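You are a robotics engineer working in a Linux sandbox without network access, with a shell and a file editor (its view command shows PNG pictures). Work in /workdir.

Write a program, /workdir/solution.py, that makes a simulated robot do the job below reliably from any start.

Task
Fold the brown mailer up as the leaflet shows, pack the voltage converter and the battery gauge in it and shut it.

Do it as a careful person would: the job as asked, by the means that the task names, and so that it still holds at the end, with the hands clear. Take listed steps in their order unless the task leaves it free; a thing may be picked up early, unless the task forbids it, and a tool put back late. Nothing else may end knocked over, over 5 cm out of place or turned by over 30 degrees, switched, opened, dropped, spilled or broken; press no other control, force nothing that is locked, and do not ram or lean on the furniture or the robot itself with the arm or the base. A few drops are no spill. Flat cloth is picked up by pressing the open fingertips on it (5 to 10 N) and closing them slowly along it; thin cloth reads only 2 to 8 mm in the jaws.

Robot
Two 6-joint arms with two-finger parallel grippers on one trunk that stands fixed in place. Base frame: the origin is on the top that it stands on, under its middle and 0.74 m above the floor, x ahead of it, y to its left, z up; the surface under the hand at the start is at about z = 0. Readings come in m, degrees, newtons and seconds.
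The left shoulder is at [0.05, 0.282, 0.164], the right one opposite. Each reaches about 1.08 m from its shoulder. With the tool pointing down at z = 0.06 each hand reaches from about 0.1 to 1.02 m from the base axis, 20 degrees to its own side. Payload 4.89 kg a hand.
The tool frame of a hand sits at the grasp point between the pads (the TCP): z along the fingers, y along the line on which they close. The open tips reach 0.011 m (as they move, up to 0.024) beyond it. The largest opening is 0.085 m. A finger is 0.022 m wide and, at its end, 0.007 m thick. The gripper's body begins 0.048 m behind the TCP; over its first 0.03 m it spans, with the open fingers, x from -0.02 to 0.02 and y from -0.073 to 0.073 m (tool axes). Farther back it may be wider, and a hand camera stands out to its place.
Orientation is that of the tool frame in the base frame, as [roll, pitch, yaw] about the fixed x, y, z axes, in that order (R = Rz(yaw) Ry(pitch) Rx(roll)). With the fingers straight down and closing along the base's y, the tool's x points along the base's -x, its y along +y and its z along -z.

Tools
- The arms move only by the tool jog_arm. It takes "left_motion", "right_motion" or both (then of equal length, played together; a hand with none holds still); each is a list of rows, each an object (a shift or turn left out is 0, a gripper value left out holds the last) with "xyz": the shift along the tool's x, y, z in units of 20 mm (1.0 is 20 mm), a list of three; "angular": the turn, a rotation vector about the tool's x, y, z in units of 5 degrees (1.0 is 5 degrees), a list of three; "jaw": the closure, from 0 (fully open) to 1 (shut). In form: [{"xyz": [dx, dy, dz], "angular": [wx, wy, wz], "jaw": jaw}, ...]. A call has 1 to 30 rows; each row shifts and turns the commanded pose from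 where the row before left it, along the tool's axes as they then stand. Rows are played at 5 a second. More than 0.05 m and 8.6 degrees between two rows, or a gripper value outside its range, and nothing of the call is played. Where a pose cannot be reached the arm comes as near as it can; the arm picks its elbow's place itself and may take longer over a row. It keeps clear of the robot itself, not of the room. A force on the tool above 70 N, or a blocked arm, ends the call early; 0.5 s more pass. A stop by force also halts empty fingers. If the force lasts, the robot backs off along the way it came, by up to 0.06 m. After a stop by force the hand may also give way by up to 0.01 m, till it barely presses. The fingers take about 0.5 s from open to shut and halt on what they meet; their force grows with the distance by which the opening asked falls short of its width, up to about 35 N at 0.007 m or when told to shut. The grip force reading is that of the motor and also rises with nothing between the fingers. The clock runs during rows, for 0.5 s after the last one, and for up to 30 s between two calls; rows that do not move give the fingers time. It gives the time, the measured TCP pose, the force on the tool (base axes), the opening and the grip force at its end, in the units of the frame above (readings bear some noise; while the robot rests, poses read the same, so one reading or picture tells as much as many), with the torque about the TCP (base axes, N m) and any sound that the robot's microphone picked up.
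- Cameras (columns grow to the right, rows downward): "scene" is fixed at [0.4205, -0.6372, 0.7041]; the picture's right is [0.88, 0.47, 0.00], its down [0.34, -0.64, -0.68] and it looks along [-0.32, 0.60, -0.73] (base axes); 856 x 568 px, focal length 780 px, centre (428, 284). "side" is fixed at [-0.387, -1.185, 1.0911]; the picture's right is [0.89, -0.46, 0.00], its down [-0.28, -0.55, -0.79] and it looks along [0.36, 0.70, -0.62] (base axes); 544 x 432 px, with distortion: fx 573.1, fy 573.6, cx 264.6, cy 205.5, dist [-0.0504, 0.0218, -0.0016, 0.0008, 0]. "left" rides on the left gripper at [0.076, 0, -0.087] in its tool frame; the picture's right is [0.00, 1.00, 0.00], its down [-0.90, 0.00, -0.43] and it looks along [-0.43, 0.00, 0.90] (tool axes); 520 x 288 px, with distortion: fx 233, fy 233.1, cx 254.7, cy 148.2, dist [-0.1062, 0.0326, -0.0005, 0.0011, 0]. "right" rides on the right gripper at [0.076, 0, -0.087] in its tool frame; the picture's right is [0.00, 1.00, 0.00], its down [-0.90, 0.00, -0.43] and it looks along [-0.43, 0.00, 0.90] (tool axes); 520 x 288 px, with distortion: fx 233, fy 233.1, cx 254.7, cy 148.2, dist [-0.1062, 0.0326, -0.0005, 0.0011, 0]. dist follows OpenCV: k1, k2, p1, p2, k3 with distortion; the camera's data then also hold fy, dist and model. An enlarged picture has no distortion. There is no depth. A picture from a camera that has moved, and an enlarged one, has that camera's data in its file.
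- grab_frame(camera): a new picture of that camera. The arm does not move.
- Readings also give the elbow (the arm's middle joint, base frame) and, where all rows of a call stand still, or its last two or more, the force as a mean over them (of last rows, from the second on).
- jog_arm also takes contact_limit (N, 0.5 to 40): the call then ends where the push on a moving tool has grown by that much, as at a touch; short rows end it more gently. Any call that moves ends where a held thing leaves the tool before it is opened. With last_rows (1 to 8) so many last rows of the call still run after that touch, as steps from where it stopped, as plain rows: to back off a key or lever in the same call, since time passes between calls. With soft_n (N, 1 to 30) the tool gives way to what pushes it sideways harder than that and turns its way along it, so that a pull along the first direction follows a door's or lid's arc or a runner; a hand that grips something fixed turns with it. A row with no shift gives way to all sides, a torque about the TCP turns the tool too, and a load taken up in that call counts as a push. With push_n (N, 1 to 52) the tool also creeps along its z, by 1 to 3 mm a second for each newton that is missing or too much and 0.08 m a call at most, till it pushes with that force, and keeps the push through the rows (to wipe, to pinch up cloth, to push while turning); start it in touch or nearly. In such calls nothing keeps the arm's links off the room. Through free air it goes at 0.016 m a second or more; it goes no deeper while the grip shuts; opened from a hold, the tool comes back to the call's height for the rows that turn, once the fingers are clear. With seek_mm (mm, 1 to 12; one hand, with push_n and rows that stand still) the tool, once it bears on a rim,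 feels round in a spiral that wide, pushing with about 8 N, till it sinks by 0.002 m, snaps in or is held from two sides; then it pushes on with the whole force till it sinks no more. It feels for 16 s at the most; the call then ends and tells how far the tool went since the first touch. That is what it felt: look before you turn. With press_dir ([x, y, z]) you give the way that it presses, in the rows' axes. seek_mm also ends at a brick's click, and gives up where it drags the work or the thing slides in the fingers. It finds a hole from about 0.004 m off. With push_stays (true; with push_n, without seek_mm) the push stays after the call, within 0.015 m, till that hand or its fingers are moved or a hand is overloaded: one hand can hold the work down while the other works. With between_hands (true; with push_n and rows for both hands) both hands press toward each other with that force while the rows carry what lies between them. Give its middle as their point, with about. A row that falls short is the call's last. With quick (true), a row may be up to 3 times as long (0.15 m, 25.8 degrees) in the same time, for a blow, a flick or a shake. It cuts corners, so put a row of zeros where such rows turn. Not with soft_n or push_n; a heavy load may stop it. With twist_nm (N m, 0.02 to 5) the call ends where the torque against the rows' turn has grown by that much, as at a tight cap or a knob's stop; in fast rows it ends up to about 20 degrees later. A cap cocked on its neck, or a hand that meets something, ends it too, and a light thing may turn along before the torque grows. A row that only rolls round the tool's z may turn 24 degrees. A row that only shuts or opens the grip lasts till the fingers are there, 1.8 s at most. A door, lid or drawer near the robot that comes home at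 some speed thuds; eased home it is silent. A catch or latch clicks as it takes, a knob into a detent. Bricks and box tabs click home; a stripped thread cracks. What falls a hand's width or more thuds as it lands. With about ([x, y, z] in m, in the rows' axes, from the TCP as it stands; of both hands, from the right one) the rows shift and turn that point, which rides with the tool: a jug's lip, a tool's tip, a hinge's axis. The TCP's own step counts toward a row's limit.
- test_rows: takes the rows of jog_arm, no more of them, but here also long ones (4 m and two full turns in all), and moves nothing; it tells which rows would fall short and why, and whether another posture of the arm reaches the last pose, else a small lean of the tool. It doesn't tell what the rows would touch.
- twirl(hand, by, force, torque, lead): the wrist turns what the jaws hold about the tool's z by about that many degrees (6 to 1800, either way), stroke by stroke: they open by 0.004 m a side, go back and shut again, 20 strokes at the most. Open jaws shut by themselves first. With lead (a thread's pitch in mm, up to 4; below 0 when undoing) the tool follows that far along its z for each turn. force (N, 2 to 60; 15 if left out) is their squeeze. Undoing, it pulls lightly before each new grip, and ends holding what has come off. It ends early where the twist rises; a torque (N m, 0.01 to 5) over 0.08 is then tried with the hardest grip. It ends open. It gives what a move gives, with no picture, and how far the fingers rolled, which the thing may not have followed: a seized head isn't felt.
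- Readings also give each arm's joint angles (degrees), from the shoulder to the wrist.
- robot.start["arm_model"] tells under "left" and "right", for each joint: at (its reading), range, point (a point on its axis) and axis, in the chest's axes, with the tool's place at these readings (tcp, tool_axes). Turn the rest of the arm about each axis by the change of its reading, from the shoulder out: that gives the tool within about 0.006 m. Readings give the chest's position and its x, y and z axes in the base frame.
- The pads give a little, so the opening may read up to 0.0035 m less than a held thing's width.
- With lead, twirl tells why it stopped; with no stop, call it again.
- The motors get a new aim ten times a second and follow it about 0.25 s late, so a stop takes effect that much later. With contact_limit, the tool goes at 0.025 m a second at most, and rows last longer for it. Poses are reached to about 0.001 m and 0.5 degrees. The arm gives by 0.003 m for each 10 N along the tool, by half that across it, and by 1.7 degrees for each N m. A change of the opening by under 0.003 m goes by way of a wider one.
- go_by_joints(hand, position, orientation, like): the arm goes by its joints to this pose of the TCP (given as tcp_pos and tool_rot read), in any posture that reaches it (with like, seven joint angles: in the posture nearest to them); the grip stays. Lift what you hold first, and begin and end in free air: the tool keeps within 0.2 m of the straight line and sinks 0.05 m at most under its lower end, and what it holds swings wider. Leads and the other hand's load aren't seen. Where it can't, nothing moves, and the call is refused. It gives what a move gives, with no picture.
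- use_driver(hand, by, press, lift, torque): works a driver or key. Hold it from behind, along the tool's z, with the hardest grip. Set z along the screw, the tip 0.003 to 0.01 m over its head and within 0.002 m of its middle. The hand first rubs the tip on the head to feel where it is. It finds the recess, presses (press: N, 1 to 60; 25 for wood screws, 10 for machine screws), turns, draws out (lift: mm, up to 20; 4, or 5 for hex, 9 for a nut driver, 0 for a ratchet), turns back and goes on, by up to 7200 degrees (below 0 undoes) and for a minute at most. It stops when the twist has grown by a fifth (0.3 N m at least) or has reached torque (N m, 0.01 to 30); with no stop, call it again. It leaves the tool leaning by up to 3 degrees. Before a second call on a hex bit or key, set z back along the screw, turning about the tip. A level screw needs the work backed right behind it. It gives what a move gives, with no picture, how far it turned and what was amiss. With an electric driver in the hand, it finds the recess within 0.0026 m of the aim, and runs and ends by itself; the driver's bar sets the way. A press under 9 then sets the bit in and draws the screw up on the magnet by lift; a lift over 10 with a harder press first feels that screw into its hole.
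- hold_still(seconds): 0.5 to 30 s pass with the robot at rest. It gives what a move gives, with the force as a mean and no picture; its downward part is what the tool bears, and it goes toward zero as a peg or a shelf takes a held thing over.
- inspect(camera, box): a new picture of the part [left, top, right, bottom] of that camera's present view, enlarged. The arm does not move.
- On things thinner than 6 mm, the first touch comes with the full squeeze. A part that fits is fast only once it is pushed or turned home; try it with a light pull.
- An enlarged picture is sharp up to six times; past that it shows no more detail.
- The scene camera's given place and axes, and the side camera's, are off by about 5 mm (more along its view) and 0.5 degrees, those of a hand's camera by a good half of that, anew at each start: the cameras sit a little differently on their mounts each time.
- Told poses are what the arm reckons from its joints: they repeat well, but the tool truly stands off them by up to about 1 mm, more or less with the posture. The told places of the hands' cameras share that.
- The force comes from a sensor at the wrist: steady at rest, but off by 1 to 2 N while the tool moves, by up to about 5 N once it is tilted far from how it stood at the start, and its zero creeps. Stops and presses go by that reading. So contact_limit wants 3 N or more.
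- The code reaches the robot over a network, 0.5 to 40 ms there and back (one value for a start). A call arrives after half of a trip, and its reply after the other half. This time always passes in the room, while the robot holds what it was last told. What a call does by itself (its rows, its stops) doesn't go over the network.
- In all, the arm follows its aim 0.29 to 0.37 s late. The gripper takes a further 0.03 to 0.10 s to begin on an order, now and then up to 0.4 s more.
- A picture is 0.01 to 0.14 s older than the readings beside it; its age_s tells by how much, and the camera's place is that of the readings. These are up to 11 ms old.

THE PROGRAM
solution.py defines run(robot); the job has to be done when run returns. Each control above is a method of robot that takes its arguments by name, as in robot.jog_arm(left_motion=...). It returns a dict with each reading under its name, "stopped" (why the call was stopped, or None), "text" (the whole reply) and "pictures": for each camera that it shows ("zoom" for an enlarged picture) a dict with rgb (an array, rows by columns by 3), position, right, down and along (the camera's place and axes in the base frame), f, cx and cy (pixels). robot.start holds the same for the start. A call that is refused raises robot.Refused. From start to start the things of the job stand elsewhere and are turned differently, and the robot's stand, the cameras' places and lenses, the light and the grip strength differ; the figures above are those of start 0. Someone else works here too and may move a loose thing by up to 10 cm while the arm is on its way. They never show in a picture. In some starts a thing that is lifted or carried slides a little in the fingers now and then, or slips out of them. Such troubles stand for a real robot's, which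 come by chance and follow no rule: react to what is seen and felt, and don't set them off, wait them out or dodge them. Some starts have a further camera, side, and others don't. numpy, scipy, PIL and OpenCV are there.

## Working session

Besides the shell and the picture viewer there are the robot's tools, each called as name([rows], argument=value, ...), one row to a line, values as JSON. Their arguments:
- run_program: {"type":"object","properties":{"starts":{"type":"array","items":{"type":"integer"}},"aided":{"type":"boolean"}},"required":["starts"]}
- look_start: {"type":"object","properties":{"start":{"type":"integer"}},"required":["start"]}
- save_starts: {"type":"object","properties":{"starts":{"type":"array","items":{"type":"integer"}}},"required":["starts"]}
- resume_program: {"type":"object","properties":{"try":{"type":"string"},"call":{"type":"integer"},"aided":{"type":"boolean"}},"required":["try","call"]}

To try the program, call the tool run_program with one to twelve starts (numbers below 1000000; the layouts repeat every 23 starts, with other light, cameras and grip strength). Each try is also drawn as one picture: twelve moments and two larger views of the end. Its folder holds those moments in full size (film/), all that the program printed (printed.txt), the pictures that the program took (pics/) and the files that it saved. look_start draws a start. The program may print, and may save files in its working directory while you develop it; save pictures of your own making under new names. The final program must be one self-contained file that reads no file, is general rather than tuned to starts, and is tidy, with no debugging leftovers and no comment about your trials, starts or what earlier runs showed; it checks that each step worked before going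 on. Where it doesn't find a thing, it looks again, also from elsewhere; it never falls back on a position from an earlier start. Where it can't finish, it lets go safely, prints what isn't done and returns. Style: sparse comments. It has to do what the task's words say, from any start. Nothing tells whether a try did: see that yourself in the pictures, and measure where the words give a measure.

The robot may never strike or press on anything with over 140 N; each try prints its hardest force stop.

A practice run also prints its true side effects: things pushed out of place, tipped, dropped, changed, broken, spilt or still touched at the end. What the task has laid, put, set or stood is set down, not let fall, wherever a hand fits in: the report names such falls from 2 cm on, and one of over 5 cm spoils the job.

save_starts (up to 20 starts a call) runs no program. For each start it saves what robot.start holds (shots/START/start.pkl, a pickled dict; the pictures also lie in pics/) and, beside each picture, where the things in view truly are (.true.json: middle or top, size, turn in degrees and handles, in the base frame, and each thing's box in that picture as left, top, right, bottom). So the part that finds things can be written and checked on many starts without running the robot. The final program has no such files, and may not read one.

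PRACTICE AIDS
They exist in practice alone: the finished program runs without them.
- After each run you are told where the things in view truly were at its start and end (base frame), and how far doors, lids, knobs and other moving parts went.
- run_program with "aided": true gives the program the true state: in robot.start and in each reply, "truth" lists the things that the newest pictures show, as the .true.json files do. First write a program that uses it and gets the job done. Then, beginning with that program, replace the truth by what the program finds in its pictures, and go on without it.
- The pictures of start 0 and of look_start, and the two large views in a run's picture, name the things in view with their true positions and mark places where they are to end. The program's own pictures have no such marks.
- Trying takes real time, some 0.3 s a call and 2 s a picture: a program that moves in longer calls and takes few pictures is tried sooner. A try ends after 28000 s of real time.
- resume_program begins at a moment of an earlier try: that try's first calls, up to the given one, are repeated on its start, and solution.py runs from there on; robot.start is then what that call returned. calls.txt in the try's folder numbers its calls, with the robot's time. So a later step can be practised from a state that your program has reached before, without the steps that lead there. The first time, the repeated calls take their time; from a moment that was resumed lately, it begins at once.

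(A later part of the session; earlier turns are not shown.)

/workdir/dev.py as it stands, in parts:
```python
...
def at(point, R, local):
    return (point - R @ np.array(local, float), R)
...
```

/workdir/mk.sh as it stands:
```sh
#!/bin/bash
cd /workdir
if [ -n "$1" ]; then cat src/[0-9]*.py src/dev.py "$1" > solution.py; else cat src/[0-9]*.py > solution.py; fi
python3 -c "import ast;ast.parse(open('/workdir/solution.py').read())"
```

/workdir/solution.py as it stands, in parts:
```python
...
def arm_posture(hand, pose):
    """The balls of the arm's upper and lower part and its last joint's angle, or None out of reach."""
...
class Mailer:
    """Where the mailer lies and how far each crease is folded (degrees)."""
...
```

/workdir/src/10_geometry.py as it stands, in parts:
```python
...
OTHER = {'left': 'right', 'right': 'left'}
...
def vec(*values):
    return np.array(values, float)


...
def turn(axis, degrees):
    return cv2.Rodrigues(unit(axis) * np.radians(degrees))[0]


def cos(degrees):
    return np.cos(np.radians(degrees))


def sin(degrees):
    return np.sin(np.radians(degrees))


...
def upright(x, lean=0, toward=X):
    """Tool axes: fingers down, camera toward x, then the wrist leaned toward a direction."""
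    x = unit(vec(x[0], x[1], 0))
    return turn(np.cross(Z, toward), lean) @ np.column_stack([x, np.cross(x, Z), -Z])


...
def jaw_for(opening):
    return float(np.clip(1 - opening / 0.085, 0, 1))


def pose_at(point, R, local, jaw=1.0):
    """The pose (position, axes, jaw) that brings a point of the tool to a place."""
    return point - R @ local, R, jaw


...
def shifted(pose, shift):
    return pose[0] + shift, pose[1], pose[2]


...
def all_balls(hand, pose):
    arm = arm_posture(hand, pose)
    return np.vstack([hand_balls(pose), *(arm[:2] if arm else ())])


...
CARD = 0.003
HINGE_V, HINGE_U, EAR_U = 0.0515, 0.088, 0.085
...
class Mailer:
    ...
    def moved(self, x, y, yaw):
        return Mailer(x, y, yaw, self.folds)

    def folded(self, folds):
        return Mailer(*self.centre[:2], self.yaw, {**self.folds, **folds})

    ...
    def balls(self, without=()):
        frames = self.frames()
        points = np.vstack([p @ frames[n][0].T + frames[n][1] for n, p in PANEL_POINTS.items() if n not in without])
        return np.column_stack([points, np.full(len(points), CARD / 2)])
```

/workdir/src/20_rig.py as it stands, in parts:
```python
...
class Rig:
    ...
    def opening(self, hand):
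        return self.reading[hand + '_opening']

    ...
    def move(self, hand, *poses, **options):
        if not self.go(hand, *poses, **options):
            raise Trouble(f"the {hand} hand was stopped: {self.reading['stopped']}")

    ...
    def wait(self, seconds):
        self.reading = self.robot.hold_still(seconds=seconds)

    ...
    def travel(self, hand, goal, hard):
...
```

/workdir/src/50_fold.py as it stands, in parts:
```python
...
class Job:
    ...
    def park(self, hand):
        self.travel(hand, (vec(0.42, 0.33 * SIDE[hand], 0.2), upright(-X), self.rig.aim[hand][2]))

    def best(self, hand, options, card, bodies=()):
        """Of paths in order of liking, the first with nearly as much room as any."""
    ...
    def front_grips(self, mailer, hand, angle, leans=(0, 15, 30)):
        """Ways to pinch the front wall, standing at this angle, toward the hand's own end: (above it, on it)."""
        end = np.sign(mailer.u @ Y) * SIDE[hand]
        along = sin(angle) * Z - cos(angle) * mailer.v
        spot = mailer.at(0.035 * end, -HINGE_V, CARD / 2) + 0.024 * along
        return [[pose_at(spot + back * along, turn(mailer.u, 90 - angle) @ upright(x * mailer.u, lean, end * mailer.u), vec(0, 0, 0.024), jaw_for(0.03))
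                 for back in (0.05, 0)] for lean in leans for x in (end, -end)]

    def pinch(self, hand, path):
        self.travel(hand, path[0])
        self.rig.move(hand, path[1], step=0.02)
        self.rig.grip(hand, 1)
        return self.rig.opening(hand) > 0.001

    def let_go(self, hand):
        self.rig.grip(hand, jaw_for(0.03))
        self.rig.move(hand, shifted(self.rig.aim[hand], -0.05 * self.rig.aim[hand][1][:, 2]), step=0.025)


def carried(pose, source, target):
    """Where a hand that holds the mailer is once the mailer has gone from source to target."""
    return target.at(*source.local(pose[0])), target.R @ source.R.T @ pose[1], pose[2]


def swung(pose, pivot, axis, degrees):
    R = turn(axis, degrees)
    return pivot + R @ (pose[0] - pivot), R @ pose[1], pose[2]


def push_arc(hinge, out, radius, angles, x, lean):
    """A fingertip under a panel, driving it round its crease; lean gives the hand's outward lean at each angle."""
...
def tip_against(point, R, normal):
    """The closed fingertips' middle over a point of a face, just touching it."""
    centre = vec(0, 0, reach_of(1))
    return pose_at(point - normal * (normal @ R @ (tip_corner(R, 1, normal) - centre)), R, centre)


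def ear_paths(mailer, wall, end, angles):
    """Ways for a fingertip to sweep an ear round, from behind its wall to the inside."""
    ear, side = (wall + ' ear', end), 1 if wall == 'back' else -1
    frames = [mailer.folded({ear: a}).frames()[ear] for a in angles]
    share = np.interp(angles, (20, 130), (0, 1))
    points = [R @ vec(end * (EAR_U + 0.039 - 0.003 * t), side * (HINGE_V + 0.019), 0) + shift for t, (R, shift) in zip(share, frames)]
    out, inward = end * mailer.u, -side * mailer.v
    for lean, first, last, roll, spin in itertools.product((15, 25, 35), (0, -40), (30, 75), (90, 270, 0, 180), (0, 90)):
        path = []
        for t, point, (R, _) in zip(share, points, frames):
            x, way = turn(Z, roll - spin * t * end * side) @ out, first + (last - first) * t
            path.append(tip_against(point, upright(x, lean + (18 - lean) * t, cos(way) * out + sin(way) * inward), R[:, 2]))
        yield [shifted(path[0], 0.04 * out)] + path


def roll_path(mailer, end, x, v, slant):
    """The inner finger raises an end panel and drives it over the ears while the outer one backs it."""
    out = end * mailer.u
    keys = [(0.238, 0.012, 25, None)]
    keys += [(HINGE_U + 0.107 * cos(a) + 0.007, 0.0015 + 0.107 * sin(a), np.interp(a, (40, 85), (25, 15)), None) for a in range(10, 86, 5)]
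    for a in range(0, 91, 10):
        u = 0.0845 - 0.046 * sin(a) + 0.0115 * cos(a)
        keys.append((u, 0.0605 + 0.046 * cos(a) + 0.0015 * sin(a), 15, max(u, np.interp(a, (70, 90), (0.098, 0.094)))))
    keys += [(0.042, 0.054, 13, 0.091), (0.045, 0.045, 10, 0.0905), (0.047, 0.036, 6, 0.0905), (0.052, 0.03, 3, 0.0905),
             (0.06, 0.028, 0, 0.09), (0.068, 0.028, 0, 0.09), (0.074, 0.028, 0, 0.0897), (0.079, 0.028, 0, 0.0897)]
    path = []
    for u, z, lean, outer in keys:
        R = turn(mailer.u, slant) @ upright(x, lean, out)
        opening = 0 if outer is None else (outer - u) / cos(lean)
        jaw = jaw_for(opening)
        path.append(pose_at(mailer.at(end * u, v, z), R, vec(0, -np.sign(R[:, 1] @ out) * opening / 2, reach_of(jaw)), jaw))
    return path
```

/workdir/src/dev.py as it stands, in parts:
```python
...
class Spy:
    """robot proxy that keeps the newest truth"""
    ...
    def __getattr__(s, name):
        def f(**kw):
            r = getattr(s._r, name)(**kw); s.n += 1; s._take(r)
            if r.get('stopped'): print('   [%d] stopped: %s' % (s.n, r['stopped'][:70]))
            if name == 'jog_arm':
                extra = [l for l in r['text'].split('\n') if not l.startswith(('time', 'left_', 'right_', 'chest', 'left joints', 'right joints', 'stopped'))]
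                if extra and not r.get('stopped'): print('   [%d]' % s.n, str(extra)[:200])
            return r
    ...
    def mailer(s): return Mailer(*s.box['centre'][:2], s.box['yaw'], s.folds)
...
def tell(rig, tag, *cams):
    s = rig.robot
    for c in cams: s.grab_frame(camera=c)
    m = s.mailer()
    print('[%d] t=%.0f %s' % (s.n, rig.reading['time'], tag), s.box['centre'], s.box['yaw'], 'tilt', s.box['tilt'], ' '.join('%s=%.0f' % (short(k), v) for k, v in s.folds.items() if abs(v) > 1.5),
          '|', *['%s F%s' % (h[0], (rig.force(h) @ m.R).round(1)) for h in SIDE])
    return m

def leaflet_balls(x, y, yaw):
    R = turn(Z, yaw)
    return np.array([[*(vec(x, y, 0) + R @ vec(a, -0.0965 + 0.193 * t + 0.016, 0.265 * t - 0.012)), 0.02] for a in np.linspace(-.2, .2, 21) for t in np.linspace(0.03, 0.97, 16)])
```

resume_program(try="027_start1", call=81, aided=true)

```text
start 1: the program ran to its end; ended at 243 s after 46 calls; force stops 0; side effects: post mailer front is still touched; picture: runs/030_start1/film.png
truly, at the start (base frame, m): brown mailer middle [0.217, -0.124, 0.002], turned 110.0 degrees; voltage converter middle [0.095, 0.209, 0.012], turned -68.0 degrees; brown mailer inside top [0.214, -0.125, 0.003], turned 110.0 degrees; battery gauge middle [0.33, 0.281, 0.009], turned 140.0 degrees; brown mailer left front ear middle [0.328, -0.198, 0.002], turned to -0.0 degrees (shut 90.0, open 0.0); brown mailer front wall middle [0.293, -0.097, 0.002], turned to 0.0 degrees (shut 90.0, open 0.0); brown mailer left inner wall middle [0.279, -0.296, 0.002], turned to -0.0 degrees (shut 90.0, open 0.0); brown mailer left wall top middle [0.268, -0.266, 0.002], turned to -0.0 degrees (shut 90.0, open 0.0)
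truly, at the end (base frame, m): brown mailer middle [0.267, -0.151, 0.002], turned 92.0 degrees; voltage converter middle [0.095, 0.209, 0.012], turned -68.0 degrees; brown mailer inside top [0.263, -0.151, 0.004], turned 92.0 degrees; battery gauge middle [0.33, 0.281, 0.009], turned 140.0 degrees; brown mailer right wall top middle [0.264, -0.065, 0.061], turned to 79.7 degrees (shut 90.0, open 0.0); brown mailer front wall middle [0.319, -0.149, 0.031], turned to 88.8 degrees (shut 90.0, open 0.0); brown mailer right inner wall middle [0.265, -0.069, 0.033], turned to 99.5 degrees (shut 90.0, open 0.0); brown mailer right outer wall middle [0.264, -0.062, 0.031], turned to 89.6 degrees (shut 90.0, open 0.0); brown mailer left front ear middle [0.323, -0.256, 0.031], turned to -0.9 degrees (shut 90.0, open 0.0); brown mailer right front ear middle [0.294, -0.065, 0.03], turned to 89.4 degrees (shut 90.0, open 0.0); brown mailer right lid wing middle [0.204, -0.054, 0.11], turned to 0.3 degrees (shut 90.0, open 0.0); brown mailer left outer wall middle [0.271, -0.269, 0.003], turned to 0.8 degrees (shut 90.0, open 0.0); brown mailer lid middle [0.207, -0.152, 0.111], turned to -0.6 degrees (shut 90.0, open 0.0); brown mailer back wall middle [0.213, -0.152, 0.032], turned to 85.6 degrees (shut 90.0, open 0.0); brown mailer left wall top middle [0.272, -0.302, 0.004], turned to 1.2 degrees (shut 90.0, open 0.0); brown mailer left back ear middle [0.205, -0.257, 0.03], turned to -32.8 degrees (shut 90.0, open 0.0)
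truly, parts that move: brown mailer left front ear turns from 90 (shut) to 0 (open) degrees: -0 at the start, -1 to -0 on the way, -0.9 at the end; brown mailer front wall turns from 90 (shut) to 0 (open) degrees: 0 at the start, 0 to 89.4 on the way, 88.8 at the end; brown mailer left inner wall turns from 90 (shut) to 0 (open) degrees: -0 at the start, -0 to -0 on the way, -0 at the end; brown mailer left wall top turns from 90 (shut) to 0 (open) degrees: -0 at the start, -0 to 4.8 on the way, 1.2 at the end; brown mailer right wall top turns from 90 (shut) to 0 (open) degrees: 0.6 at the start, 0.2 to 97.4 on the way, 79.7 at the end; brown mailer right inner wall turns from 90 (shut) to 0 (open) degrees: -0 at the start, -0 to 102 on the way, 99.5 at the end; brown mailer right outer wall turns from 90 (shut) to 0 (open) degrees: -0.1 at the start, -0.6 to 90.4 on the way, 89.6 at the end; brown mailer tuck flap turns from 90 (shut) to 0 (open) degrees: 3.1 at the start, 1.2 to 3.1 on the way, 1.2 at the end
[2] t=171 start [0.266, -0.151, 0.002] 92.0 tilt 0 front=89 be+=-33 back=92 | l F[ 2.9 -0.2  1.8] r F[0.1 0.2 0.1]
   room left 0.0076
77
[6] t=183 ear [0.266, -0.152, 0.002] 92.0 tilt 0 front=89 be+=138 back=86 | l F[ 1.7 -0.8  1.2] r F[0.  0.4 0.3]
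[9] t=192 rest [0.266, -0.151, 0.002] 92.0 tilt 0 front=89 be+=80 back=86 | l F[ 1.8 -0.4  2. ] r F[ 0.1 -0.1  0.3]
   room left -0.0001
2
[13] t=203 ear [0.267, -0.152, 0.002] 92.0 tilt 0 front=89 fe+=141 be+=80 back=86 be-=-33 | l F[ 3.  -0.2  0.6] r F[-0.3  0.1  0.4]
[16] t=210 rest [0.266, -0.151, 0.002] 92.0 tilt 0 front=89 fe+=82 be+=80 back=86 be-=-33 | l F[ 1.7 -0.4  1. ] r F[0.3 0.8 0.4]
   room left 0.0181
2
[22] t=218 on finger [0.268, -0.152, 0.003] 92.0 tilt 1 front=89 t+=11 i+=10 o+=14 fe+=82 be+=80 back=86 be-=-33 | l F[4.4 0.  2. ] r F[-4.8  1.   5.3]
[25] t=227 roll 21 [0.267, -0.151, 0.003] 92.0 tilt 1 front=89 t+=29 i+=14 o+=90 fe+=90 be+=90 back=84 be-=-33 | l F[ 2.6 -1.   3.6] r F[-1.1  0.9  2.7]
0.0355
[27] t=230 roll 26 [0.267, -0.151, 0.003] 92.0 tilt 1 front=89 t+=85 i+=10 o+=89 fe+=89 be+=90 back=84 be-=-33 | l F[1.2 0.5 2.9] r F[0.3 0.3 3. ]
0.0576
[29] t=232 roll 30 [0.267, -0.151, 0.002] 92.0 tilt 1 front=89 t+=94 i+=47 o+=90 fe+=90 be+=90 back=84 be-=-33 | l F[-0.1 -0.2  3.5] r F[0.2 1.  2.8]
0.0376
[31] t=233 roll 32 [0.267, -0.151, 0.002] 92.0 tilt 1 front=89 t+=97 i+=62 o+=90 fe+=90 be+=90 back=86 be-=-33 | l F[-1.7 -0.1  1.4] r F[0.6 1.3 4. ]
0.0219
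   [32] stopped: stopped in row 1 (left hand): the held thing left the tool; the comman
[34] t=236 roll 33 [0.267, -0.151, 0.002] 92.0 tilt 0 front=89 t+=78 i+=92 o+=89 fe+=89 be+=90 back=86 be-=-33 | l F[ 2.1 -0.4  1. ] r F[-0.9  1.6 -0.6]
0.0163
   [35] stopped: stopped in row 1 (left hand): the held thing left the tool; the comman
[37] t=238 roll 34 [0.267, -0.151, 0.002] 92.0 tilt 0 front=89 t+=78 i+=102 o+=90 fe+=90 be+=90 back=86 be-=-33 | l F[ 0.8 -0.3  0. ] r F[0.1 1.2 0.1]
0.0112
[39] t=239 down [0.267, -0.151, 0.002] 92.0 tilt 0 front=89 t+=78 i+=101 o+=90 fe+=89 be+=90 back=86 be-=-33 | l F[ 0.8 -0.4  1.2] r F[-0.3  1.1  0. ]
[41] t=241 pinch [0.267, -0.151, 0.002] 92.0 tilt 0 front=89 t+=79 i+=101 o+=90 fe+=90 be+=90 back=86 be-=-33 | l F[ 2.9 -0.2  0.3] r F[-2.4  0.8 -0.1]
0.0092
[46] t=243 free [0.267, -0.151, 0.002] 92.0 tilt 0 front=89 t+=80 i+=100 o+=90 fe+=89 be+=90 back=86 be-=-33 | l F[-0.  -0.6  0.3] r F[ 0.7  0.5 -0.2]
```

```bash
cd /workdir
python3 - <<'E'
s=open('/workdir/src/dev.py').read()
s=s.replace("if extra and not r.get('stopped'): print","extra = [l for l in extra if not l.startswith('stopped') and 'the commanded pose' not in l]\n                if extra: print")
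open('/workdir/src/dev.py','w').write(s)
E
cat > e.py <<'E'
def run(robot):
    robot = Spy(robot); job = Job(robot); rig = job.rig
    job.room = leaflet_balls(-.163, -.091, 88)
    m = job.mailer = tell(rig, 'start', 'left')
    rig.aim['right'] = (*rig.aim['right'][:2], 1.0)
    x = m.v * np.sign(rig.aim['left'][1][:, 0] @ m.v)
    work = roll_path(m, 1, x, -0.01, 14)[1:]
    rig.aim['left'] = (*rig.aim['left'][:2], work[25][2])
    R = turn(m.u, 14) @ upright(x)
    mid = lambda z, o: pose_at(m.at(0.0848, -0.01, z), R, vec(0, 0, .024), jaw_for(o))
    rig.move('left', *work[26:33], mid(.028, .008), mid(.028, .008), step=0.008); m = job.mailer = tell(rig, 'rolled', 'left'); print(rig.opening('left'), rig.reading['left_gripper_force'])
    print(rig.reading.keys(), rig.reading['text'])
    job.let_go('right'); tell(rig, 'free', 'left', 'right')
    out = m.v; hinge = m.at(-0.04, HINGE_V, CARD / 2)
    options = [push_arc(hinge, out, 0.195, np.arange(66, 107, 4), x, lambda a: lean) for lean in (0, 10) for x in (out, -out, -m.u)]
    work = options[job.best('right', options, m.balls(without=['lid', 'flap']), all_balls('left', rig.aim['left']))]
    job.travel('right', work[0])
    for a, b in ((0, 7), (7, 9), (9, 11)):
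        rig.move('right', *work[a:b], step=0.01); tell(rig, 'pushed', 'left', 'right')
    for z in (.025, .022, .018):
        rig.move('left', mid(z, .008), step=0.001); tell(rig, 'z %.3f' % z, 'left'); print(rig.opening('left'), rig.reading['left_gripper_force'])
    rig.move('right', *work[::-1]); tell(rig, 'released', 'left', 'right')
    job.let_go('left'); tell(rig, 'free', 'left', 'right', 'scene')
E
./mk.sh e.py
```

```text
(no output)
```

resume_program(try="026_start1", call=105, aided=true)

```text
start 1: the program crashed; ended at 247 s after 7 calls; force stops 0; side effects: post mailer right side is still touched; post mailer right inner is still touched; picture: runs/031_start1/film.png
truly, at the start (base frame, m): brown mailer middle [0.217, -0.124, 0.002], turned 110.0 degrees; voltage converter middle [0.095, 0.209, 0.012], turned -68.0 degrees; brown mailer inside top [0.214, -0.125, 0.003], turned 110.0 degrees; battery gauge middle [0.33, 0.281, 0.009], turned 140.0 degrees; brown mailer left front ear middle [0.328, -0.198, 0.002], turned to -0.0 degrees (shut 90.0, open 0.0); brown mailer front wall middle [0.293, -0.097, 0.002], turned to 0.0 degrees (shut 90.0, open 0.0); brown mailer left inner wall middle [0.279, -0.296, 0.002], turned to -0.0 degrees (shut 90.0, open 0.0); brown mailer left wall top middle [0.268, -0.266, 0.002], turned to -0.0 degrees (shut 90.0, open 0.0)
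truly, at the end (base frame, m): brown mailer middle [0.261, -0.151, 0.002], turned 91.0 degrees; voltage converter middle [0.095, 0.209, 0.012], turned -68.0 degrees; brown mailer inside top [0.257, -0.151, 0.003], turned 91.0 degrees; battery gauge middle [0.33, 0.281, 0.009], turned 140.0 degrees; brown mailer right wall top middle [0.261, -0.066, 0.063], turned to 54.1 degrees (shut 90.0, open 0.0); brown mailer right inner wall middle [0.261, -0.071, 0.036], turned to 122.4 degrees (shut 90.0, open 0.0); brown mailer right outer wall middle [0.26, -0.063, 0.031], turned to 90.4 degrees (shut 90.0, open 0.0); brown mailer right front ear middle [0.29, -0.066, 0.03], turned to 90.0 degrees (shut 90.0, open 0.0); brown mailer right back ear middle [0.224, -0.067, 0.034], turned to 90.0 degrees (shut 90.0, open 0.0); brown mailer front wall middle [0.313, -0.151, 0.031], turned to 88.9 degrees (shut 90.0, open 0.0); brown mailer left front ear middle [0.315, -0.258, 0.03], turned to -0.9 degrees (shut 90.0, open 0.0); brown mailer right lid wing middle [0.194, -0.054, 0.109], turned to 9.9 degrees (shut 90.0, open 0.0); brown mailer back wall middle [0.202, -0.152, 0.03], turned to 75.6 degrees (shut 90.0, open 0.0); brown mailer left outer wall middle [0.263, -0.269, 0.002], turned to 0.8 degrees (shut 90.0, open 0.0); brown mailer left lid wing middle [0.193, -0.251, 0.109], turned to 0.0 degrees (shut 90.0, open 0.0); brown mailer lid middle [0.192, -0.152, 0.109], turned to 10.5 degrees (shut 90.0, open 0.0)
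truly, parts that move: brown mailer left front ear turns from 90 (shut) to 0 (open) degrees: -0 at the start, -0.9 to -0 on the way, -0.9 at the end; brown mailer front wall turns from 90 (shut) to 0 (open) degrees: 0 at the start, 0 to 88.9 on the way, 88.9 at the end; brown mailer left inner wall turns from 90 (shut) to 0 (open) degrees: -0 at the start, -0 to -0 on the way, -0 at the end; brown mailer left wall top turns from 90 (shut) to 0 (open) degrees: -0 at the start, -0 to 1.2 on the way, 1.2 at the end; brown mailer right wall top turns from 90 (shut) to 0 (open) degrees: 69.3 at the start, 54.1 to 69.3 on the way, 54.1 at the end; brown mailer right inner wall turns from 90 (shut) to 0 (open) degrees: 28.9 at the start, 28.9 to 122.4 on the way, 122.4 at the end; brown mailer right outer wall turns from 90 (shut) to 0 (open) degrees: 89.7 at the start, 89.7 to 90.4 on the way, 90.4 at the end; brown mailer right front ear turns from 90 (shut) to 0 (open) degrees: 89.5 at the start, 89.5 to 90 on the way, 90 at the end
[1] t=241 start [0.261, -0.152, 0.002] 91.0 tilt 0 t+=69 i+=29 front=89 o+=90 fe+=90 be+=97 w+=10 back=74 lid=10 | l F[ 1.8 -0.6  3.1] r F[-0.1  2.3  2.2]
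[3] t=244 rolled [0.261, -0.152, 0.002] 90.0 tilt 0 t+=55 i+=122 front=89 o+=90 fe+=90 be+=90 w+=10 back=75 lid=10 | l F[-0.2 -0.4  1.3] r F[1.5 0.1 1.5]
0.0109 14.1
dict_keys(['stopped', 'text', 'time', 'left_tcp_pos', 'left_tool_rot', 'left_force', 'left_torque', 'left_opening', 'left_gripper_force', 'left_joint angles', 'left_elbow', 'right_tcp_pos', 'right_tool_rot', 'right_force', 'right_torque', 'right_opening', 'right_gripper_force', 'right_joint angles', 'right_elbow', "left joints allow a turn about the tool's z of", 'chest position', 'chest axes', 'truth', 'pictures']) time: 244.2
left_tcp_pos: [0.2753, -0.0667, 0.0514]
left_tool_rot: [179.9, 14.1, 0.5]
left_force: [0.4, -0.2, 1.3]
left_torque: [-0.08, -0.06, -0.14]
left_opening: 0.0109
left_gripper_force: 14.1
left_joint angles: [46.7, 20.5, 0.0, 110.9, 121.8, 79.6, -133.7]
left_elbow: [0.157, 0.307, 0.5618]
right_tcp_pos: [0.3137, -0.1915, 0.0492]
right_tool_rot: [178.9, 15.7, -90.1]
right_force: [-0.1, 1.5, 1.5]
right_torque: [0.23, -0.04, 0.04]
right_opening: 0.0027
right_gripper_force: 29.9
right_joint angles: [6.2, -10.4, 0.0, 150.6, 140.8, 74.2, -83.7]
right_elbow: [-0.017, -0.4209, 0.5821]
left joints allow a turn about the tool's z of: [40.0, -300.0]
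chest position: [-0.0, -0.0001, 0.1639]
chest axes: [[1.0, 0.0, 0.0], [0.0, 1.0, 0.0], [0.0, 0.0, 1.0]]
[7] t=247 free [0.261, -0.151, 0.002] 91.0 tilt 0 t+=54 i+=122 front=89 o+=90 fe+=90 be+=90 w+=10 back=76 lid=10 | l F[ 0.3 -0.1  1.5] r F[ 0.2  0.3 -0.8]
   room right -0.0493
Traceback (most recent call last):
  File "solution.py", line 610, in run
    work = options[job.best('right', options, m.balls(without=['lid', 'flap']), all_balls('left', rig.aim['left']))]
                   ~~~~~~~~^^^^^^^^^^^^^^^^^^^^^^^^^^^^^^^^^^^^^^^^^^^^^^^^^^^^^^^^^^^^^^^^^^^^^^^^^^^^^^^^^^^^^^^^
  File "solution.py", line 421, in best
    raise Trouble(f'the {hand} hand has no room to work')
<run_path>.Trouble: the right hand has no room to work
```

```bash
cd /workdir; cat lay.py | head -60; ls pics | head
```

```text
import pickle,numpy as np,cv2,json
S=300
def proj(pic,P):
    d=P-pic['position'];z=d@pic['along'];x=d@pic['right']/z;y=d@pic['down']/z
    if 'dist' in pic:
        k1,k2,p1,p2,k3=pic['dist'];r=x*x+y*y;g=1+k1*r+k2*r*r
        x,y=x*g,y*g
    return x*pic['f']+pic['cx'],y*pic.get('fy',pic['f'])+pic['cy']
if __name__!="__main__": raise SystemExit
tiles=[]
for s in range(23):
    d=pickle.load(open(f'shots/{s}/start.pkl','rb'))
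    Y,X=np.meshgrid(np.arange(0.55,-0.55,-1/S),np.arange(0.55,-0.35,-1/S))
    P=np.dstack([X,Y,X*0])
    pic=d['pictures']['scene']
    x,y=proj(pic,P)
    im=cv2.remap(pic['rgb'],x.astype('f4'),y.astype('f4'),cv2.INTER_LINEAR)[...,::-1].copy()
    q=lambda x,y:(int((0.55-y)*S),int((0.55-x)*S))
    for x in (0,0.1,0.2,0.3,0.4): cv2.line(im,q(x,0.55),q(x,0.5),(0,0,255));cv2.line(im,q(x,-0.55),q(x,-0.5),(0,0,255));cv2.line(im,q(x,0.01),q(x,-0.01),(0,0,255))
    t=json.load(open(f'shots/{s}/pics/000_scene.true.json'))['things']
    m=t[0];c=np.array(m['centre'][:2]);a=np.radians(m['yaw']);ex=np.array([np.cos(a),np.sin(a)]);ey=np.array([-ex[1],ex[0]])
    h=[(0,-.11),(.131,-.11),(.131,-.052),(.212,-.048),(.212,.048),(.131,.052),(.131,.11),(.08,.11),(.127,.155),(.127,.187),(.072,.21),(.072,.263),(0,.263)]
    pl=h+[(-u,v) for u,v in h[::-1]]
    cv2.polylines(im,[np.array([q(*(c+u*ex+v*ey)) for u,v in pl])],True,(0,255,0))
    for b in [(0.06,0.42),(0.06,-0.42)]: cv2.circle(im,q(*b),int(0.075*S),(255,255,0))
    cv2.circle(im,q(0,0),int(0.04*S),(255,255,0))
    for o in t:
        if o['name'] in('voltage converter','battery gauge'): cv2.circle(im,q(*o['centre'][:2]),int(0.035*S),(255,0,255))
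    cv2.putText(im,str(s),(5,20),0,0.7,(255,255,255),2)
    tiles.append(im)
tiles+= [tiles[0]*0]*2
cv2.imwrite('v.png',np.vstack([np.hstack(tiles[i*5:i*5+5]) for i in range(5)]))
```

```bash
cd /workdir; python3 lay.py; python3 - <<'E'
import json,glob
for s in range(23):
    d={}
    for f in glob.glob(f'/workdir/shots/{s}/pics/*.true.json'):
        for t in json.load(open(f))['things']:
            if t['name'] in('brown mailer','voltage converter','battery gauge','mailer leaflet') or 'mailer' not in t['name']: d[t['name']]=(*[round(v,3) for v in t['centre']],t.get('yaw'))
    print(s,' '.join(f"{k.split()[-1][:4]}{v}" for k,v in sorted(d.items())), 'side' if glob.glob(f'/workdir/shots/{s}/pics/*side.png') else '')
E
```

```text
0 gaug(0.107, -0.103, 0.009, 23.0) mail(0.148, 0.132, 0.002, -64.0) leaf(0.51, 0.003, 0.133, -88.0) conv(0.207, -0.283, 0.012, 102.0) side
1 gaug(0.33, 0.281, 0.009, 140.0) mail(0.217, -0.124, 0.002, 110.0) conv(0.095, 0.209, 0.012, -68.0) side
2 gaug(0.221, 0.349, 0.009, 39.0) nut(0.115, 1.038, 0.11, 90.0) mail(0.159, -0.083, 0.002, 74.0) brus(0.1, 0.81, 0.008, 102.0) cove(0.115, 1.0, 0.092, 90.0) conv(0.089, 0.209, 0.012, 3.0) side
3 gaug(0.224, 0.34, 0.009, -95.0) nut(0.115, 1.038, 0.11, 90.0) mail(0.226, -0.02, 0.002, 69.0) brus(0.1, 0.81, 0.008, 102.0) cove(0.115, 1.0, 0.092, 90.0) conv(0.269, 0.182, 0.011, 172.0) side
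4 gaug(0.005, 0.219, 0.013, 75.0) mail(0.16, -0.118, 0.002, 92.0) conv(0.209, 0.29, 0.008, 167.0) side
5 gaug(0.166, 0.088, 0.009, -56.0) tray(0.247, 0.237, 0.006, 71.0) mail(0.195, -0.178, 0.002, 114.0) conv(0.213, 0.263, 0.012, -37.0) side
6 gaug(0.226, -0.134, 0.009, 118.0) tray(0.192, -0.26, 0.006, -62.0) mail(0.159, 0.144, 0.002, -99.0) leaf(0.488, -0.087, 0.134, -98.0) conv(0.225, -0.22, 0.012, 11.0) side
7 gaug(0.11, 0.249, 0.013, 31.0) mail(0.203, -0.1, 0.002, 106.0) conv(0.005, 0.221, 0.012, 52.0) side
8 gaug(0.172, 0.049, 0.009, 113.0) mail(0.141, -0.189, 0.002, 109.0) conv(0.069, 0.195, 0.012, 134.0) side
9 gaug(0.095, 0.259, 0.013, -106.0) mail(0.188, -0.078, 0.002, 108.0) brus(0.1, 0.81, 0.008, 102.0) conv(0.036, 0.147, 0.008, -115.0) side
10 gaug(0.229, 0.236, 0.009, -60.0) mail(0.199, -0.084, 0.002, 76.0) conv(0.018, 0.273, 0.012, 75.0) side
11 gaug(0.236, 0.065, 0.009, 79.0) mail(0.107, -0.147, 0.002, 98.0) conv(0.028, 0.278, 0.012, 31.0) side
12 gaug(0.059, 0.246, 0.013, 23.0) mail(0.143, -0.165, 0.002, 104.0) conv(0.242, 0.158, 0.008, 65.0) side
13 gaug(0.232, 0.104, 0.009, 5.0) mail(0.15, -0.161, 0.002, 55.0) conv(0.013, 0.202, 0.012, -146.0) side
14 gaug(0.346, 0.107, 0.011, 119.0) mail(0.28, -0.08, 0.002, 88.0) conv(0.043, 0.15, 0.008, 25.0) side
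15 gaug(0.12, 0.155, 0.01, 77.0) mail(0.185, -0.074, 0.002, 110.0) conv(0.024, 0.2, 0.008, -1.0) side
16 gaug(0.011, -0.129, 0.009, 178.0) mail(0.14, 0.082, 0.002, -101.0) leaf(0.496, 0.098, 0.134, -88.0) conv(0.01, -0.227, 0.008, 84.0) side
17 gaug(0.265, 0.185, 0.009, -56.0) mail(0.144, -0.143, 0.002, 92.0) conv(0.128, 0.215, 0.012, 54.0) side
18 gaug(0.009, -0.203, 0.009, -95.0) mail(0.142, 0.106, 0.002, -101.0) leaf(0.511, 0.023, 0.134, -85.0) conv(0.237, -0.194, 0.012, -164.0) side
19 gaug(0.241, 0.177, 0.009, -138.0) mail(0.156, -0.109, 0.002, 118.0) conv(0.021, 0.136, 0.012, -110.0) side
20 gaug(0.188, 0.358, 0.009, -164.0) nut(0.115, 1.038, 0.11, 90.0) mail(0.177, -0.098, 0.002, 58.0) brus(0.1, 0.81, 0.008, 102.0) cove(0.115, 1.0, 0.092, 90.0) conv(0.283, 0.222, 0.008, 172.0) side
21 gaug(0.243, 0.271, 0.009, -134.0) mail(0.105, -0.155, 0.002, 107.0) conv(0.03, 0.184, 0.012, 119.0) side
22 gaug(0.234, 0.169, 0.009, -101.0) mail(0.15, -0.104, 0.002, 94.0) conv(0.103, 0.265, 0.012, -39.0) side
```

View /workdir/v.png

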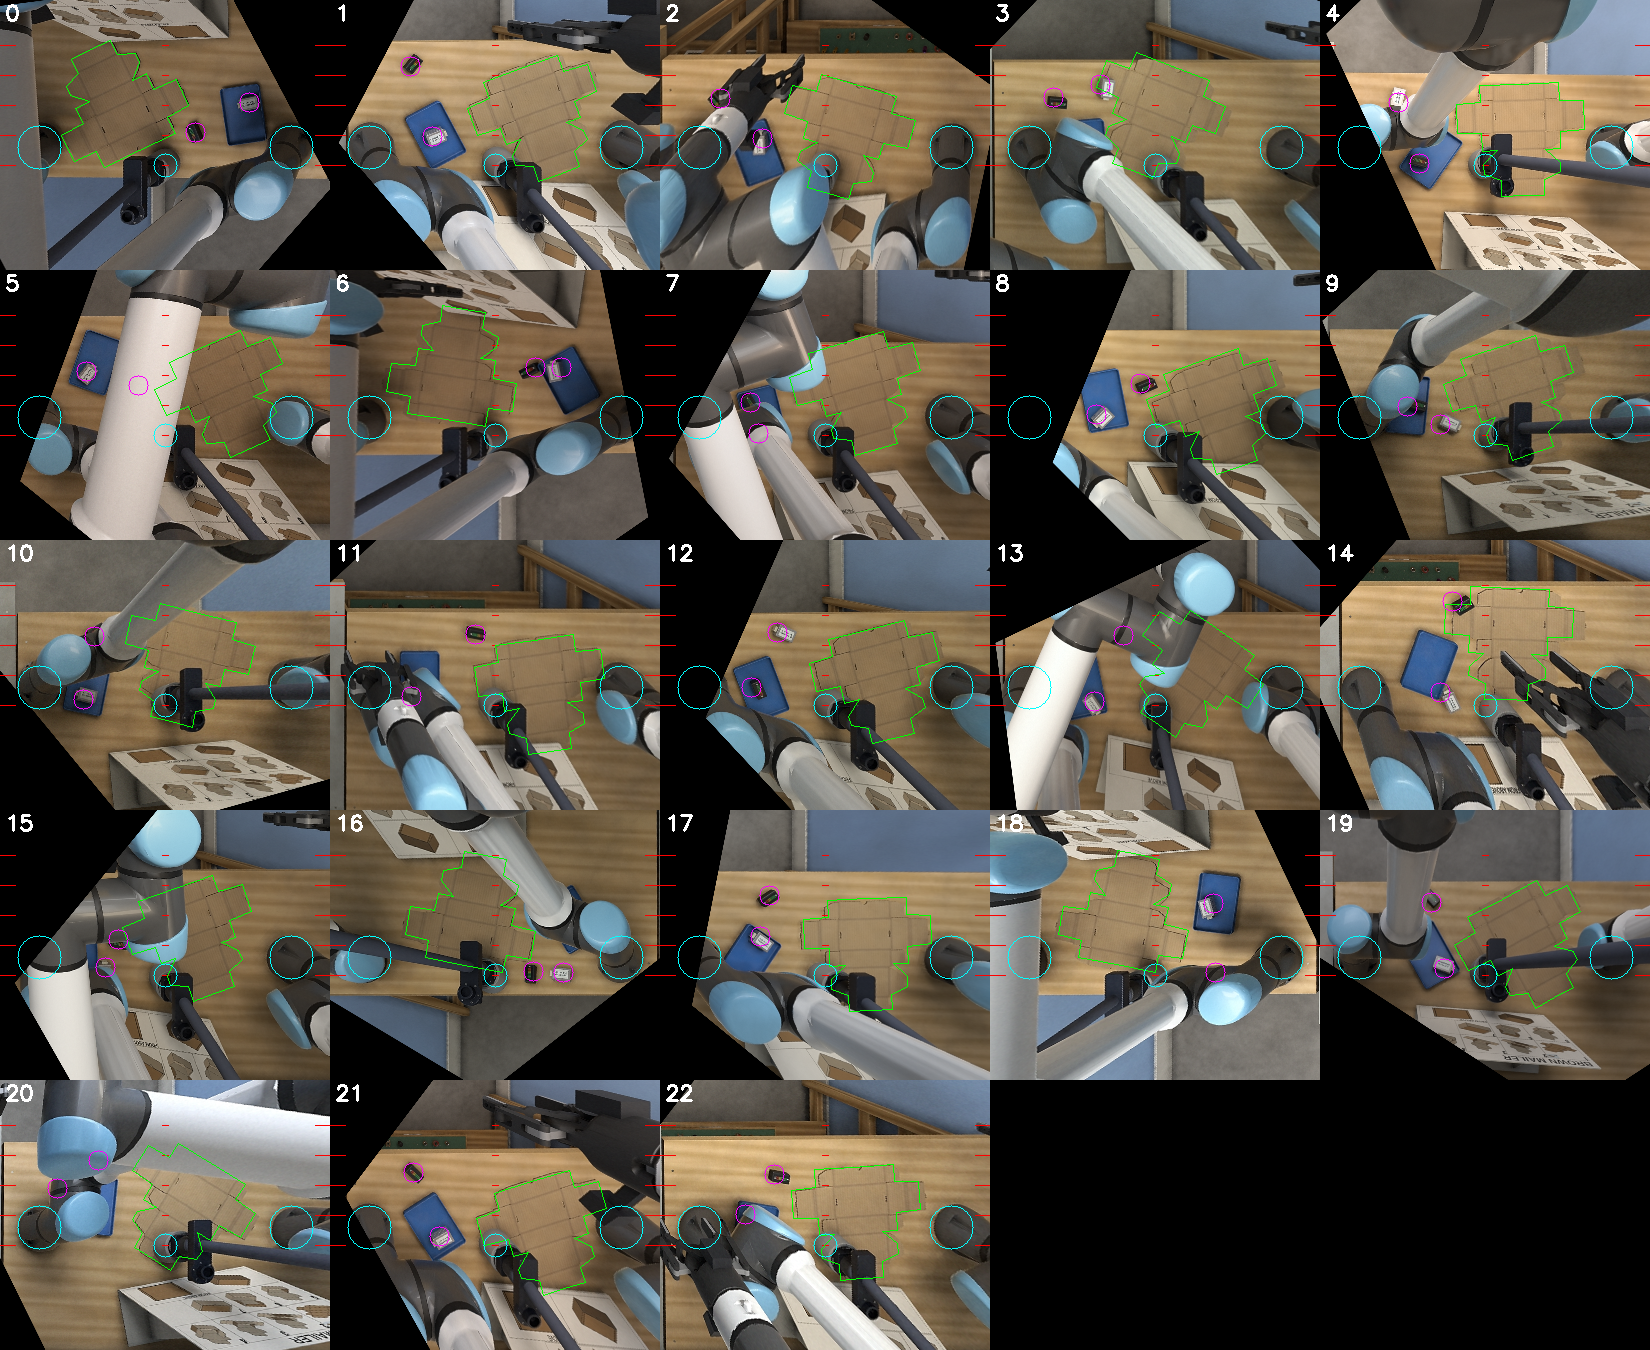

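```bash
cd /workdir
python3 - <<'E'
s=open('src/50_fold.py').read()
a=s.index("def ear_paths"); b=s.index("def roll_path")
s=s[:a]+'''def sweep_paths(mailer, panel, last_angle):
    """Ways for a fingertip to sweep an ear or a wing round, from behind its wall to the inside."""
    name, end = panel
    side = -1 if name == 'front ear' else 1
    first_angle = min(0, mailer.folds.get(panel, 0)) - 18
    angles = np.linspace(first_angle, last_angle, int((last_angle - first_angle) / 10) + 1)
    frames = [mailer.folded({panel: a}).frames()[panel] for a in angles]
    share = np.interp(angles, (20, 130), (0, 1))
    u, v = (0.119, 0.16) if name == 'wing' else (0.124, 0.0705)
    points = [R @ vec(end * (u - 0.003 * t), side * v, 0) + shift for t, (R, shift) in zip(share, frames)]
    out, inward = end * mailer.u, -side * mailer.v
    for lean, first, last, roll, spin in itertools.product((15, 25, 35), (0, -40), (30, 75), (90, 270, 0, 180), (0, 90)):
        path = []
        for t, point, (R, _) in zip(share, points, frames):
            x, way = turn(Z, roll - spin * t * end * side) @ out, first + (last - first) * t
            path.append(tip_against(point, upright(x, lean + (18 - lean) * t, cos(way) * out + sin(way) * inward), R[:, 2]))
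        yield [shifted(path[0], 0.04 * out)] + path + path[-2:-10:-1] + [shifted(path[-9], 0.02 * out + 0.01 * Z)]


'''+s[b:]
open('src/50_fold.py','w').write(s)
E
cat > e.py <<'E'
def sweep(job, hand, panel, angle):
    rig, m = job.rig, job.mailer
    options = list(sweep_paths(m, panel, angle))
    k = job.best(hand, options, m.balls(without=[panel]), all_balls(OTHER[hand], rig.aim[OTHER[hand]])); work = options[k]; print(k)
    job.travel(hand, work[0])
    rig.move(hand, *work[:-9], step=0.01); tell(rig, 'swept', hand)
    rig.wait(4); rig.move(hand, *work[-9:]); job.mailer = tell(rig, 'rest', hand)

def hold_front(job, hand):
    rig, m = job.rig, job.mailer
    grips = job.front_grips(m, hand, m.folds['front'], leans=(15, 8, 0))
    work = grips[job.best(hand, grips, m.balls(without=['front']), all_balls(OTHER[hand], rig.aim[OTHER[hand]]))]
    job.pinch(hand, work)
    rig.move(hand, swung(rig.aim[hand], m.at(0, -HINGE_V, CARD / 2), m.u, m.folds['front'] - 89))
    job.mailer = tell(rig, 'pinched', hand)

def run(robot):
    robot = Spy(robot); job = Job(robot); rig = job.rig
    job.room = leaflet_balls(-.163, -.091, 88)
    m = job.mailer = tell(rig, 'start', 'right', 'left', 'scene')
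    rig.aim['right'] = (*rig.aim['right'][:2], 1.0)
    rig.move('left', shifted(rig.aim['left'], 0.05 * Z)); job.park('left')
    rig.move('right', carried(rig.aim['right'], m, m.moved(.26, 0, 90)), step=0.015)
    m = job.mailer = tell(rig, 'moved', 'right', 'scene')
    job.let_go('right'); job.park('right')
    job.mailer = tell(rig, 'free', 'right', 'scene')
    hold_front(job, 'left')
    for wall in ('back', 'front'):
        sweep(job, 'right', (wall + ' ear', -1), 145)
    grip = rig.aim['left']; m = job.mailer
    options = [roll_path(m, -1, x, v, slant) for v, slant in ((-0.005, 0), (-0.008, 8), (-0.01, 14)) for x in (-m.v, m.v)]
    k = job.best('right', options, m.folded({'back': 90}).balls(without=[(n, -1) for n in ('outer', 'top', 'inner', 'front ear', 'back ear')]), all_balls('left', grip)); work = options[k]; print(k)
    job.travel('right', work.pop(0))
    rig.move('left', swung(grip, m.at(HINGE_U, 0, 0), m.v, 12), swing=3); tell(rig, 'tilt', 'right')
    rig.move('right', work[0], step=0.015)
    rig.move('left', grip, swing=2); tell(rig, 'on finger', 'right')
    for a, b in ((0, 26), (26, 32), (32, 34)):
        rig.move('right', *work[a:b], step=0.008); tell(rig, 'roll %d' % b, 'right'); print(rig.opening('right'))
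    rig.move('right', shifted(rig.aim['right'], -0.003 * Z))
    rig.grip('right', 1, 4); tell(rig, 'pinch', 'right'); print(rig.opening('right'))
    job.let_go('right'); job.mailer = tell(rig, 'free', 'left', 'right', 'scene')
    sweep(job, 'right', ('wing', -1), 135)
    job.let_go('left'); job.park('left'); job.mailer = tell(rig, 'free', 'left', 'right', 'scene')
    hold_front(job, 'right')
    sweep(job, 'left', ('wing', 1), 135)
    tell(rig, 'end', 'scene')
E
./mk.sh e.py; tail -1 runs/030_start1/calls.txt
```

```text
127 243.3 s grab_frame
```

resume_program(try="030_start1", call=127, aided=true)

```text
start 1: the program crashed; ended at 268 s after 18 calls; force stops 0; side effects: post mailer front is still touched; picture: runs/032_start1/film.png
truly, at the start (base frame, m): brown mailer middle [0.217, -0.124, 0.002], turned 110.0 degrees; voltage converter middle [0.095, 0.209, 0.012], turned -68.0 degrees; brown mailer inside top [0.214, -0.125, 0.003], turned 110.0 degrees; battery gauge middle [0.33, 0.281, 0.009], turned 140.0 degrees; brown mailer left front ear middle [0.328, -0.198, 0.002], turned to -0.0 degrees (shut 90.0, open 0.0); brown mailer front wall middle [0.293, -0.097, 0.002], turned to 0.0 degrees (shut 90.0, open 0.0); brown mailer left inner wall middle [0.279, -0.296, 0.002], turned to -0.0 degrees (shut 90.0, open 0.0); brown mailer left wall top middle [0.268, -0.266, 0.002], turned to -0.0 degrees (shut 90.0, open 0.0)
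truly, at the end (base frame, m): brown mailer middle [0.259, 0.0, 0.002], turned 90.0 degrees; voltage converter middle [0.095, 0.209, 0.012], turned -68.0 degrees; brown mailer inside top [0.255, 0.0, 0.003], turned 90.0 degrees; battery gauge middle [0.33, 0.281, 0.009], turned 140.0 degrees; brown mailer front wall middle [0.312, 0.0, 0.031], turned to 88.5 degrees (shut 90.0, open 0.0); brown mailer right front ear middle [0.289, 0.085, 0.03], turned to 89.4 degrees (shut 90.0, open 0.0); brown mailer right inner wall middle [0.26, 0.081, 0.033], turned to 99.3 degrees (shut 90.0, open 0.0); brown mailer right wall top middle [0.259, 0.085, 0.061], turned to 79.8 degrees (shut 90.0, open 0.0); brown mailer right outer wall middle [0.26, 0.088, 0.031], turned to 89.6 degrees (shut 90.0, open 0.0); brown mailer right back ear middle [0.228, 0.085, 0.031], turned to 89.4 degrees (shut 90.0, open 0.0); brown mailer back wall middle [0.206, 0.0, 0.031], turned to 85.6 degrees (shut 90.0, open 0.0); brown mailer lid middle [0.199, 0.0, 0.11], turned to -0.5 degrees (shut 90.0, open 0.0); brown mailer right lid wing middle [0.199, 0.099, 0.11], turned to 0.3 degrees (shut 90.0, open 0.0); brown mailer left front ear middle [0.312, -0.108, 0.03], turned to -0.8 degrees (shut 90.0, open 0.0); brown mailer left outer wall middle [0.259, -0.118, 0.002], turned to 0.5 degrees (shut 90.0, open 0.0); brown mailer tuck flap middle [0.193, 0.0, 0.186], turned to 0.8 degrees (shut 90.0, open 0.0)
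truly, parts that move: brown mailer left front ear turns from 90 (shut) to 0 (open) degrees: -0 at the start, -1 to -0 on the way, -0.8 at the end; brown mailer front wall turns from 90 (shut) to 0 (open) degrees: 0 at the start, 0 to 89.4 on the way, 88.5 at the end; brown mailer left inner wall turns from 90 (shut) to 0 (open) degrees: -0 at the start, -0 to 0.3 on the way, 0.3 at the end; brown mailer left wall top turns from 90 (shut) to 0 (open) degrees: -0 at the start, -0 to 4.8 on the way, 1.1 at the end; brown mailer right wall top turns from 90 (shut) to 0 (open) degrees: 0.2 at the start, 0.2 to 97.4 on the way, 79.8 at the end; brown mailer right inner wall turns from 90 (shut) to 0 (open) degrees: 0 at the start, 0 to 102 on the way, 99.3 at the end; brown mailer right outer wall turns from 90 (shut) to 0 (open) degrees: 0.2 at the start, -0.6 to 90.4 on the way, 89.6 at the end; brown mailer right front ear turns from 90 (shut) to 0 (open) degrees: -1 at the start, -1 to 141.2 on the way, 89.4 at the end
[3] t=243 start [0.267, -0.151, 0.002] 92.0 tilt 0 t+=80 front=89 i+=100 o+=90 fe+=89 be+=89 back=86 | l F[ 0.3 -0.7  0.2] r F[ 0.7  0.7 -0.1]
[8] t=254 moved [0.26, 0.0, 0.002] 90.0 tilt 0 t+=80 front=89 i+=100 o+=90 fe+=89 be+=89 back=86 be-=-33 | l F[ 0.4 -0.8  0.2] r F[-0.6  0.6  0. ]
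[13] t=260 free [0.26, 0.0, 0.002] 90.0 tilt 0 t+=80 front=89 i+=100 o+=90 fe+=89 be+=89 back=86 be-=-33 | l F[ 0.5 -0.7  0.5] r F[ 0.5 -0.3 -1.2]
   room left 0.02
   travel left err [-1.5  0.3 -0.2] [0.1 2.  1.2]
[18] t=268 pinched [0.259, 0.0, 0.002] 90.0 tilt 0 t+=80 front=88 i+=99 o+=90 fe+=89 be+=89 back=86 be-=-33 | l F[ 1.8 -0.5  2.2] r F[ 0.2  0.5 -1.2]
   room right -1.0
Traceback (most recent call last):
  File "solution.py", line 627, in run
    sweep(job, 'right', (wall + ' ear', -1), 145)
    ~~~~~^^^^^^^^^^^^^^^^^^^^^^^^^^^^^^^^^^^^^^^^
  File "solution.py", line 602, in sweep
    k = job.best(hand, options, m.balls(without=[panel]), all_balls(OTHER[hand], rig.aim[OTHER[hand]])); work = options[k]; print(k)
  File "solution.py", line 421, in best
    raise Trouble(f'the {hand} hand has no room to work')
<run_path>.Trouble: the right hand has no room to work
```

```bash
cd /workdir; cat > t.py <<'E'
exec(open('/workdir/solution.py').read())
m = Mailer(.259,0,90,{'front':88,'back':86,('back ear',-1):-33,('outer',1):90,('top',1):80,('inner',1):100,('front ear',1):90,('back ear',1):90})
opts=list(sweep_paths(m,('back ear',-1),145))
for k in (0,1,2,3,4,5,6,7,8,16):
    print(k,[ (None if (a:=arm_posture('right',p)) is None else round(a[2])) for p in opts[k][::3]], opts[k][0][0])
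E
python3 t.py
```

```text
0 [None, None, None, -154, -155, -153, -151, -151, -153, -155] [ 0.1674 -0.1453  0.0411]
1 [None, None, None, -163, 170, 146, 123, 119, 138, 162] [ 0.1674 -0.1453  0.0411]
2 [None, None, None, 26, 25, 27, 29, 29, 27, 25] [ 0.1674 -0.1453  0.0411]
3 [None, None, None, 17, -10, -34, -57, -61, -42, -18] [ 0.1674 -0.1453  0.0411]
4 [None, None, None, -64, -65, -64, -62, -61, -63, -65] [ 0.1671 -0.1449  0.0411]
5 [None, None, None, -73, -100, -124, -147, -151, -132, -108] [ 0.1671 -0.1449  0.0411]
6 [None, None, None, 116, 115, 116, 118, 119, 117, 115] [ 0.1671 -0.1449  0.0411]
7 [None, None, None, 107, 80, 56, 33, 29, 48, 72] [ 0.1671 -0.1449  0.0411]
8 [None, None, None, -154, -156, -153, -150, -148, -152, -155] [ 0.1674 -0.1453  0.0411]
16 [None, None, None, None, -151, -152, -151, -151, -152, -152] [ 0.1632 -0.1436  0.0411]
```

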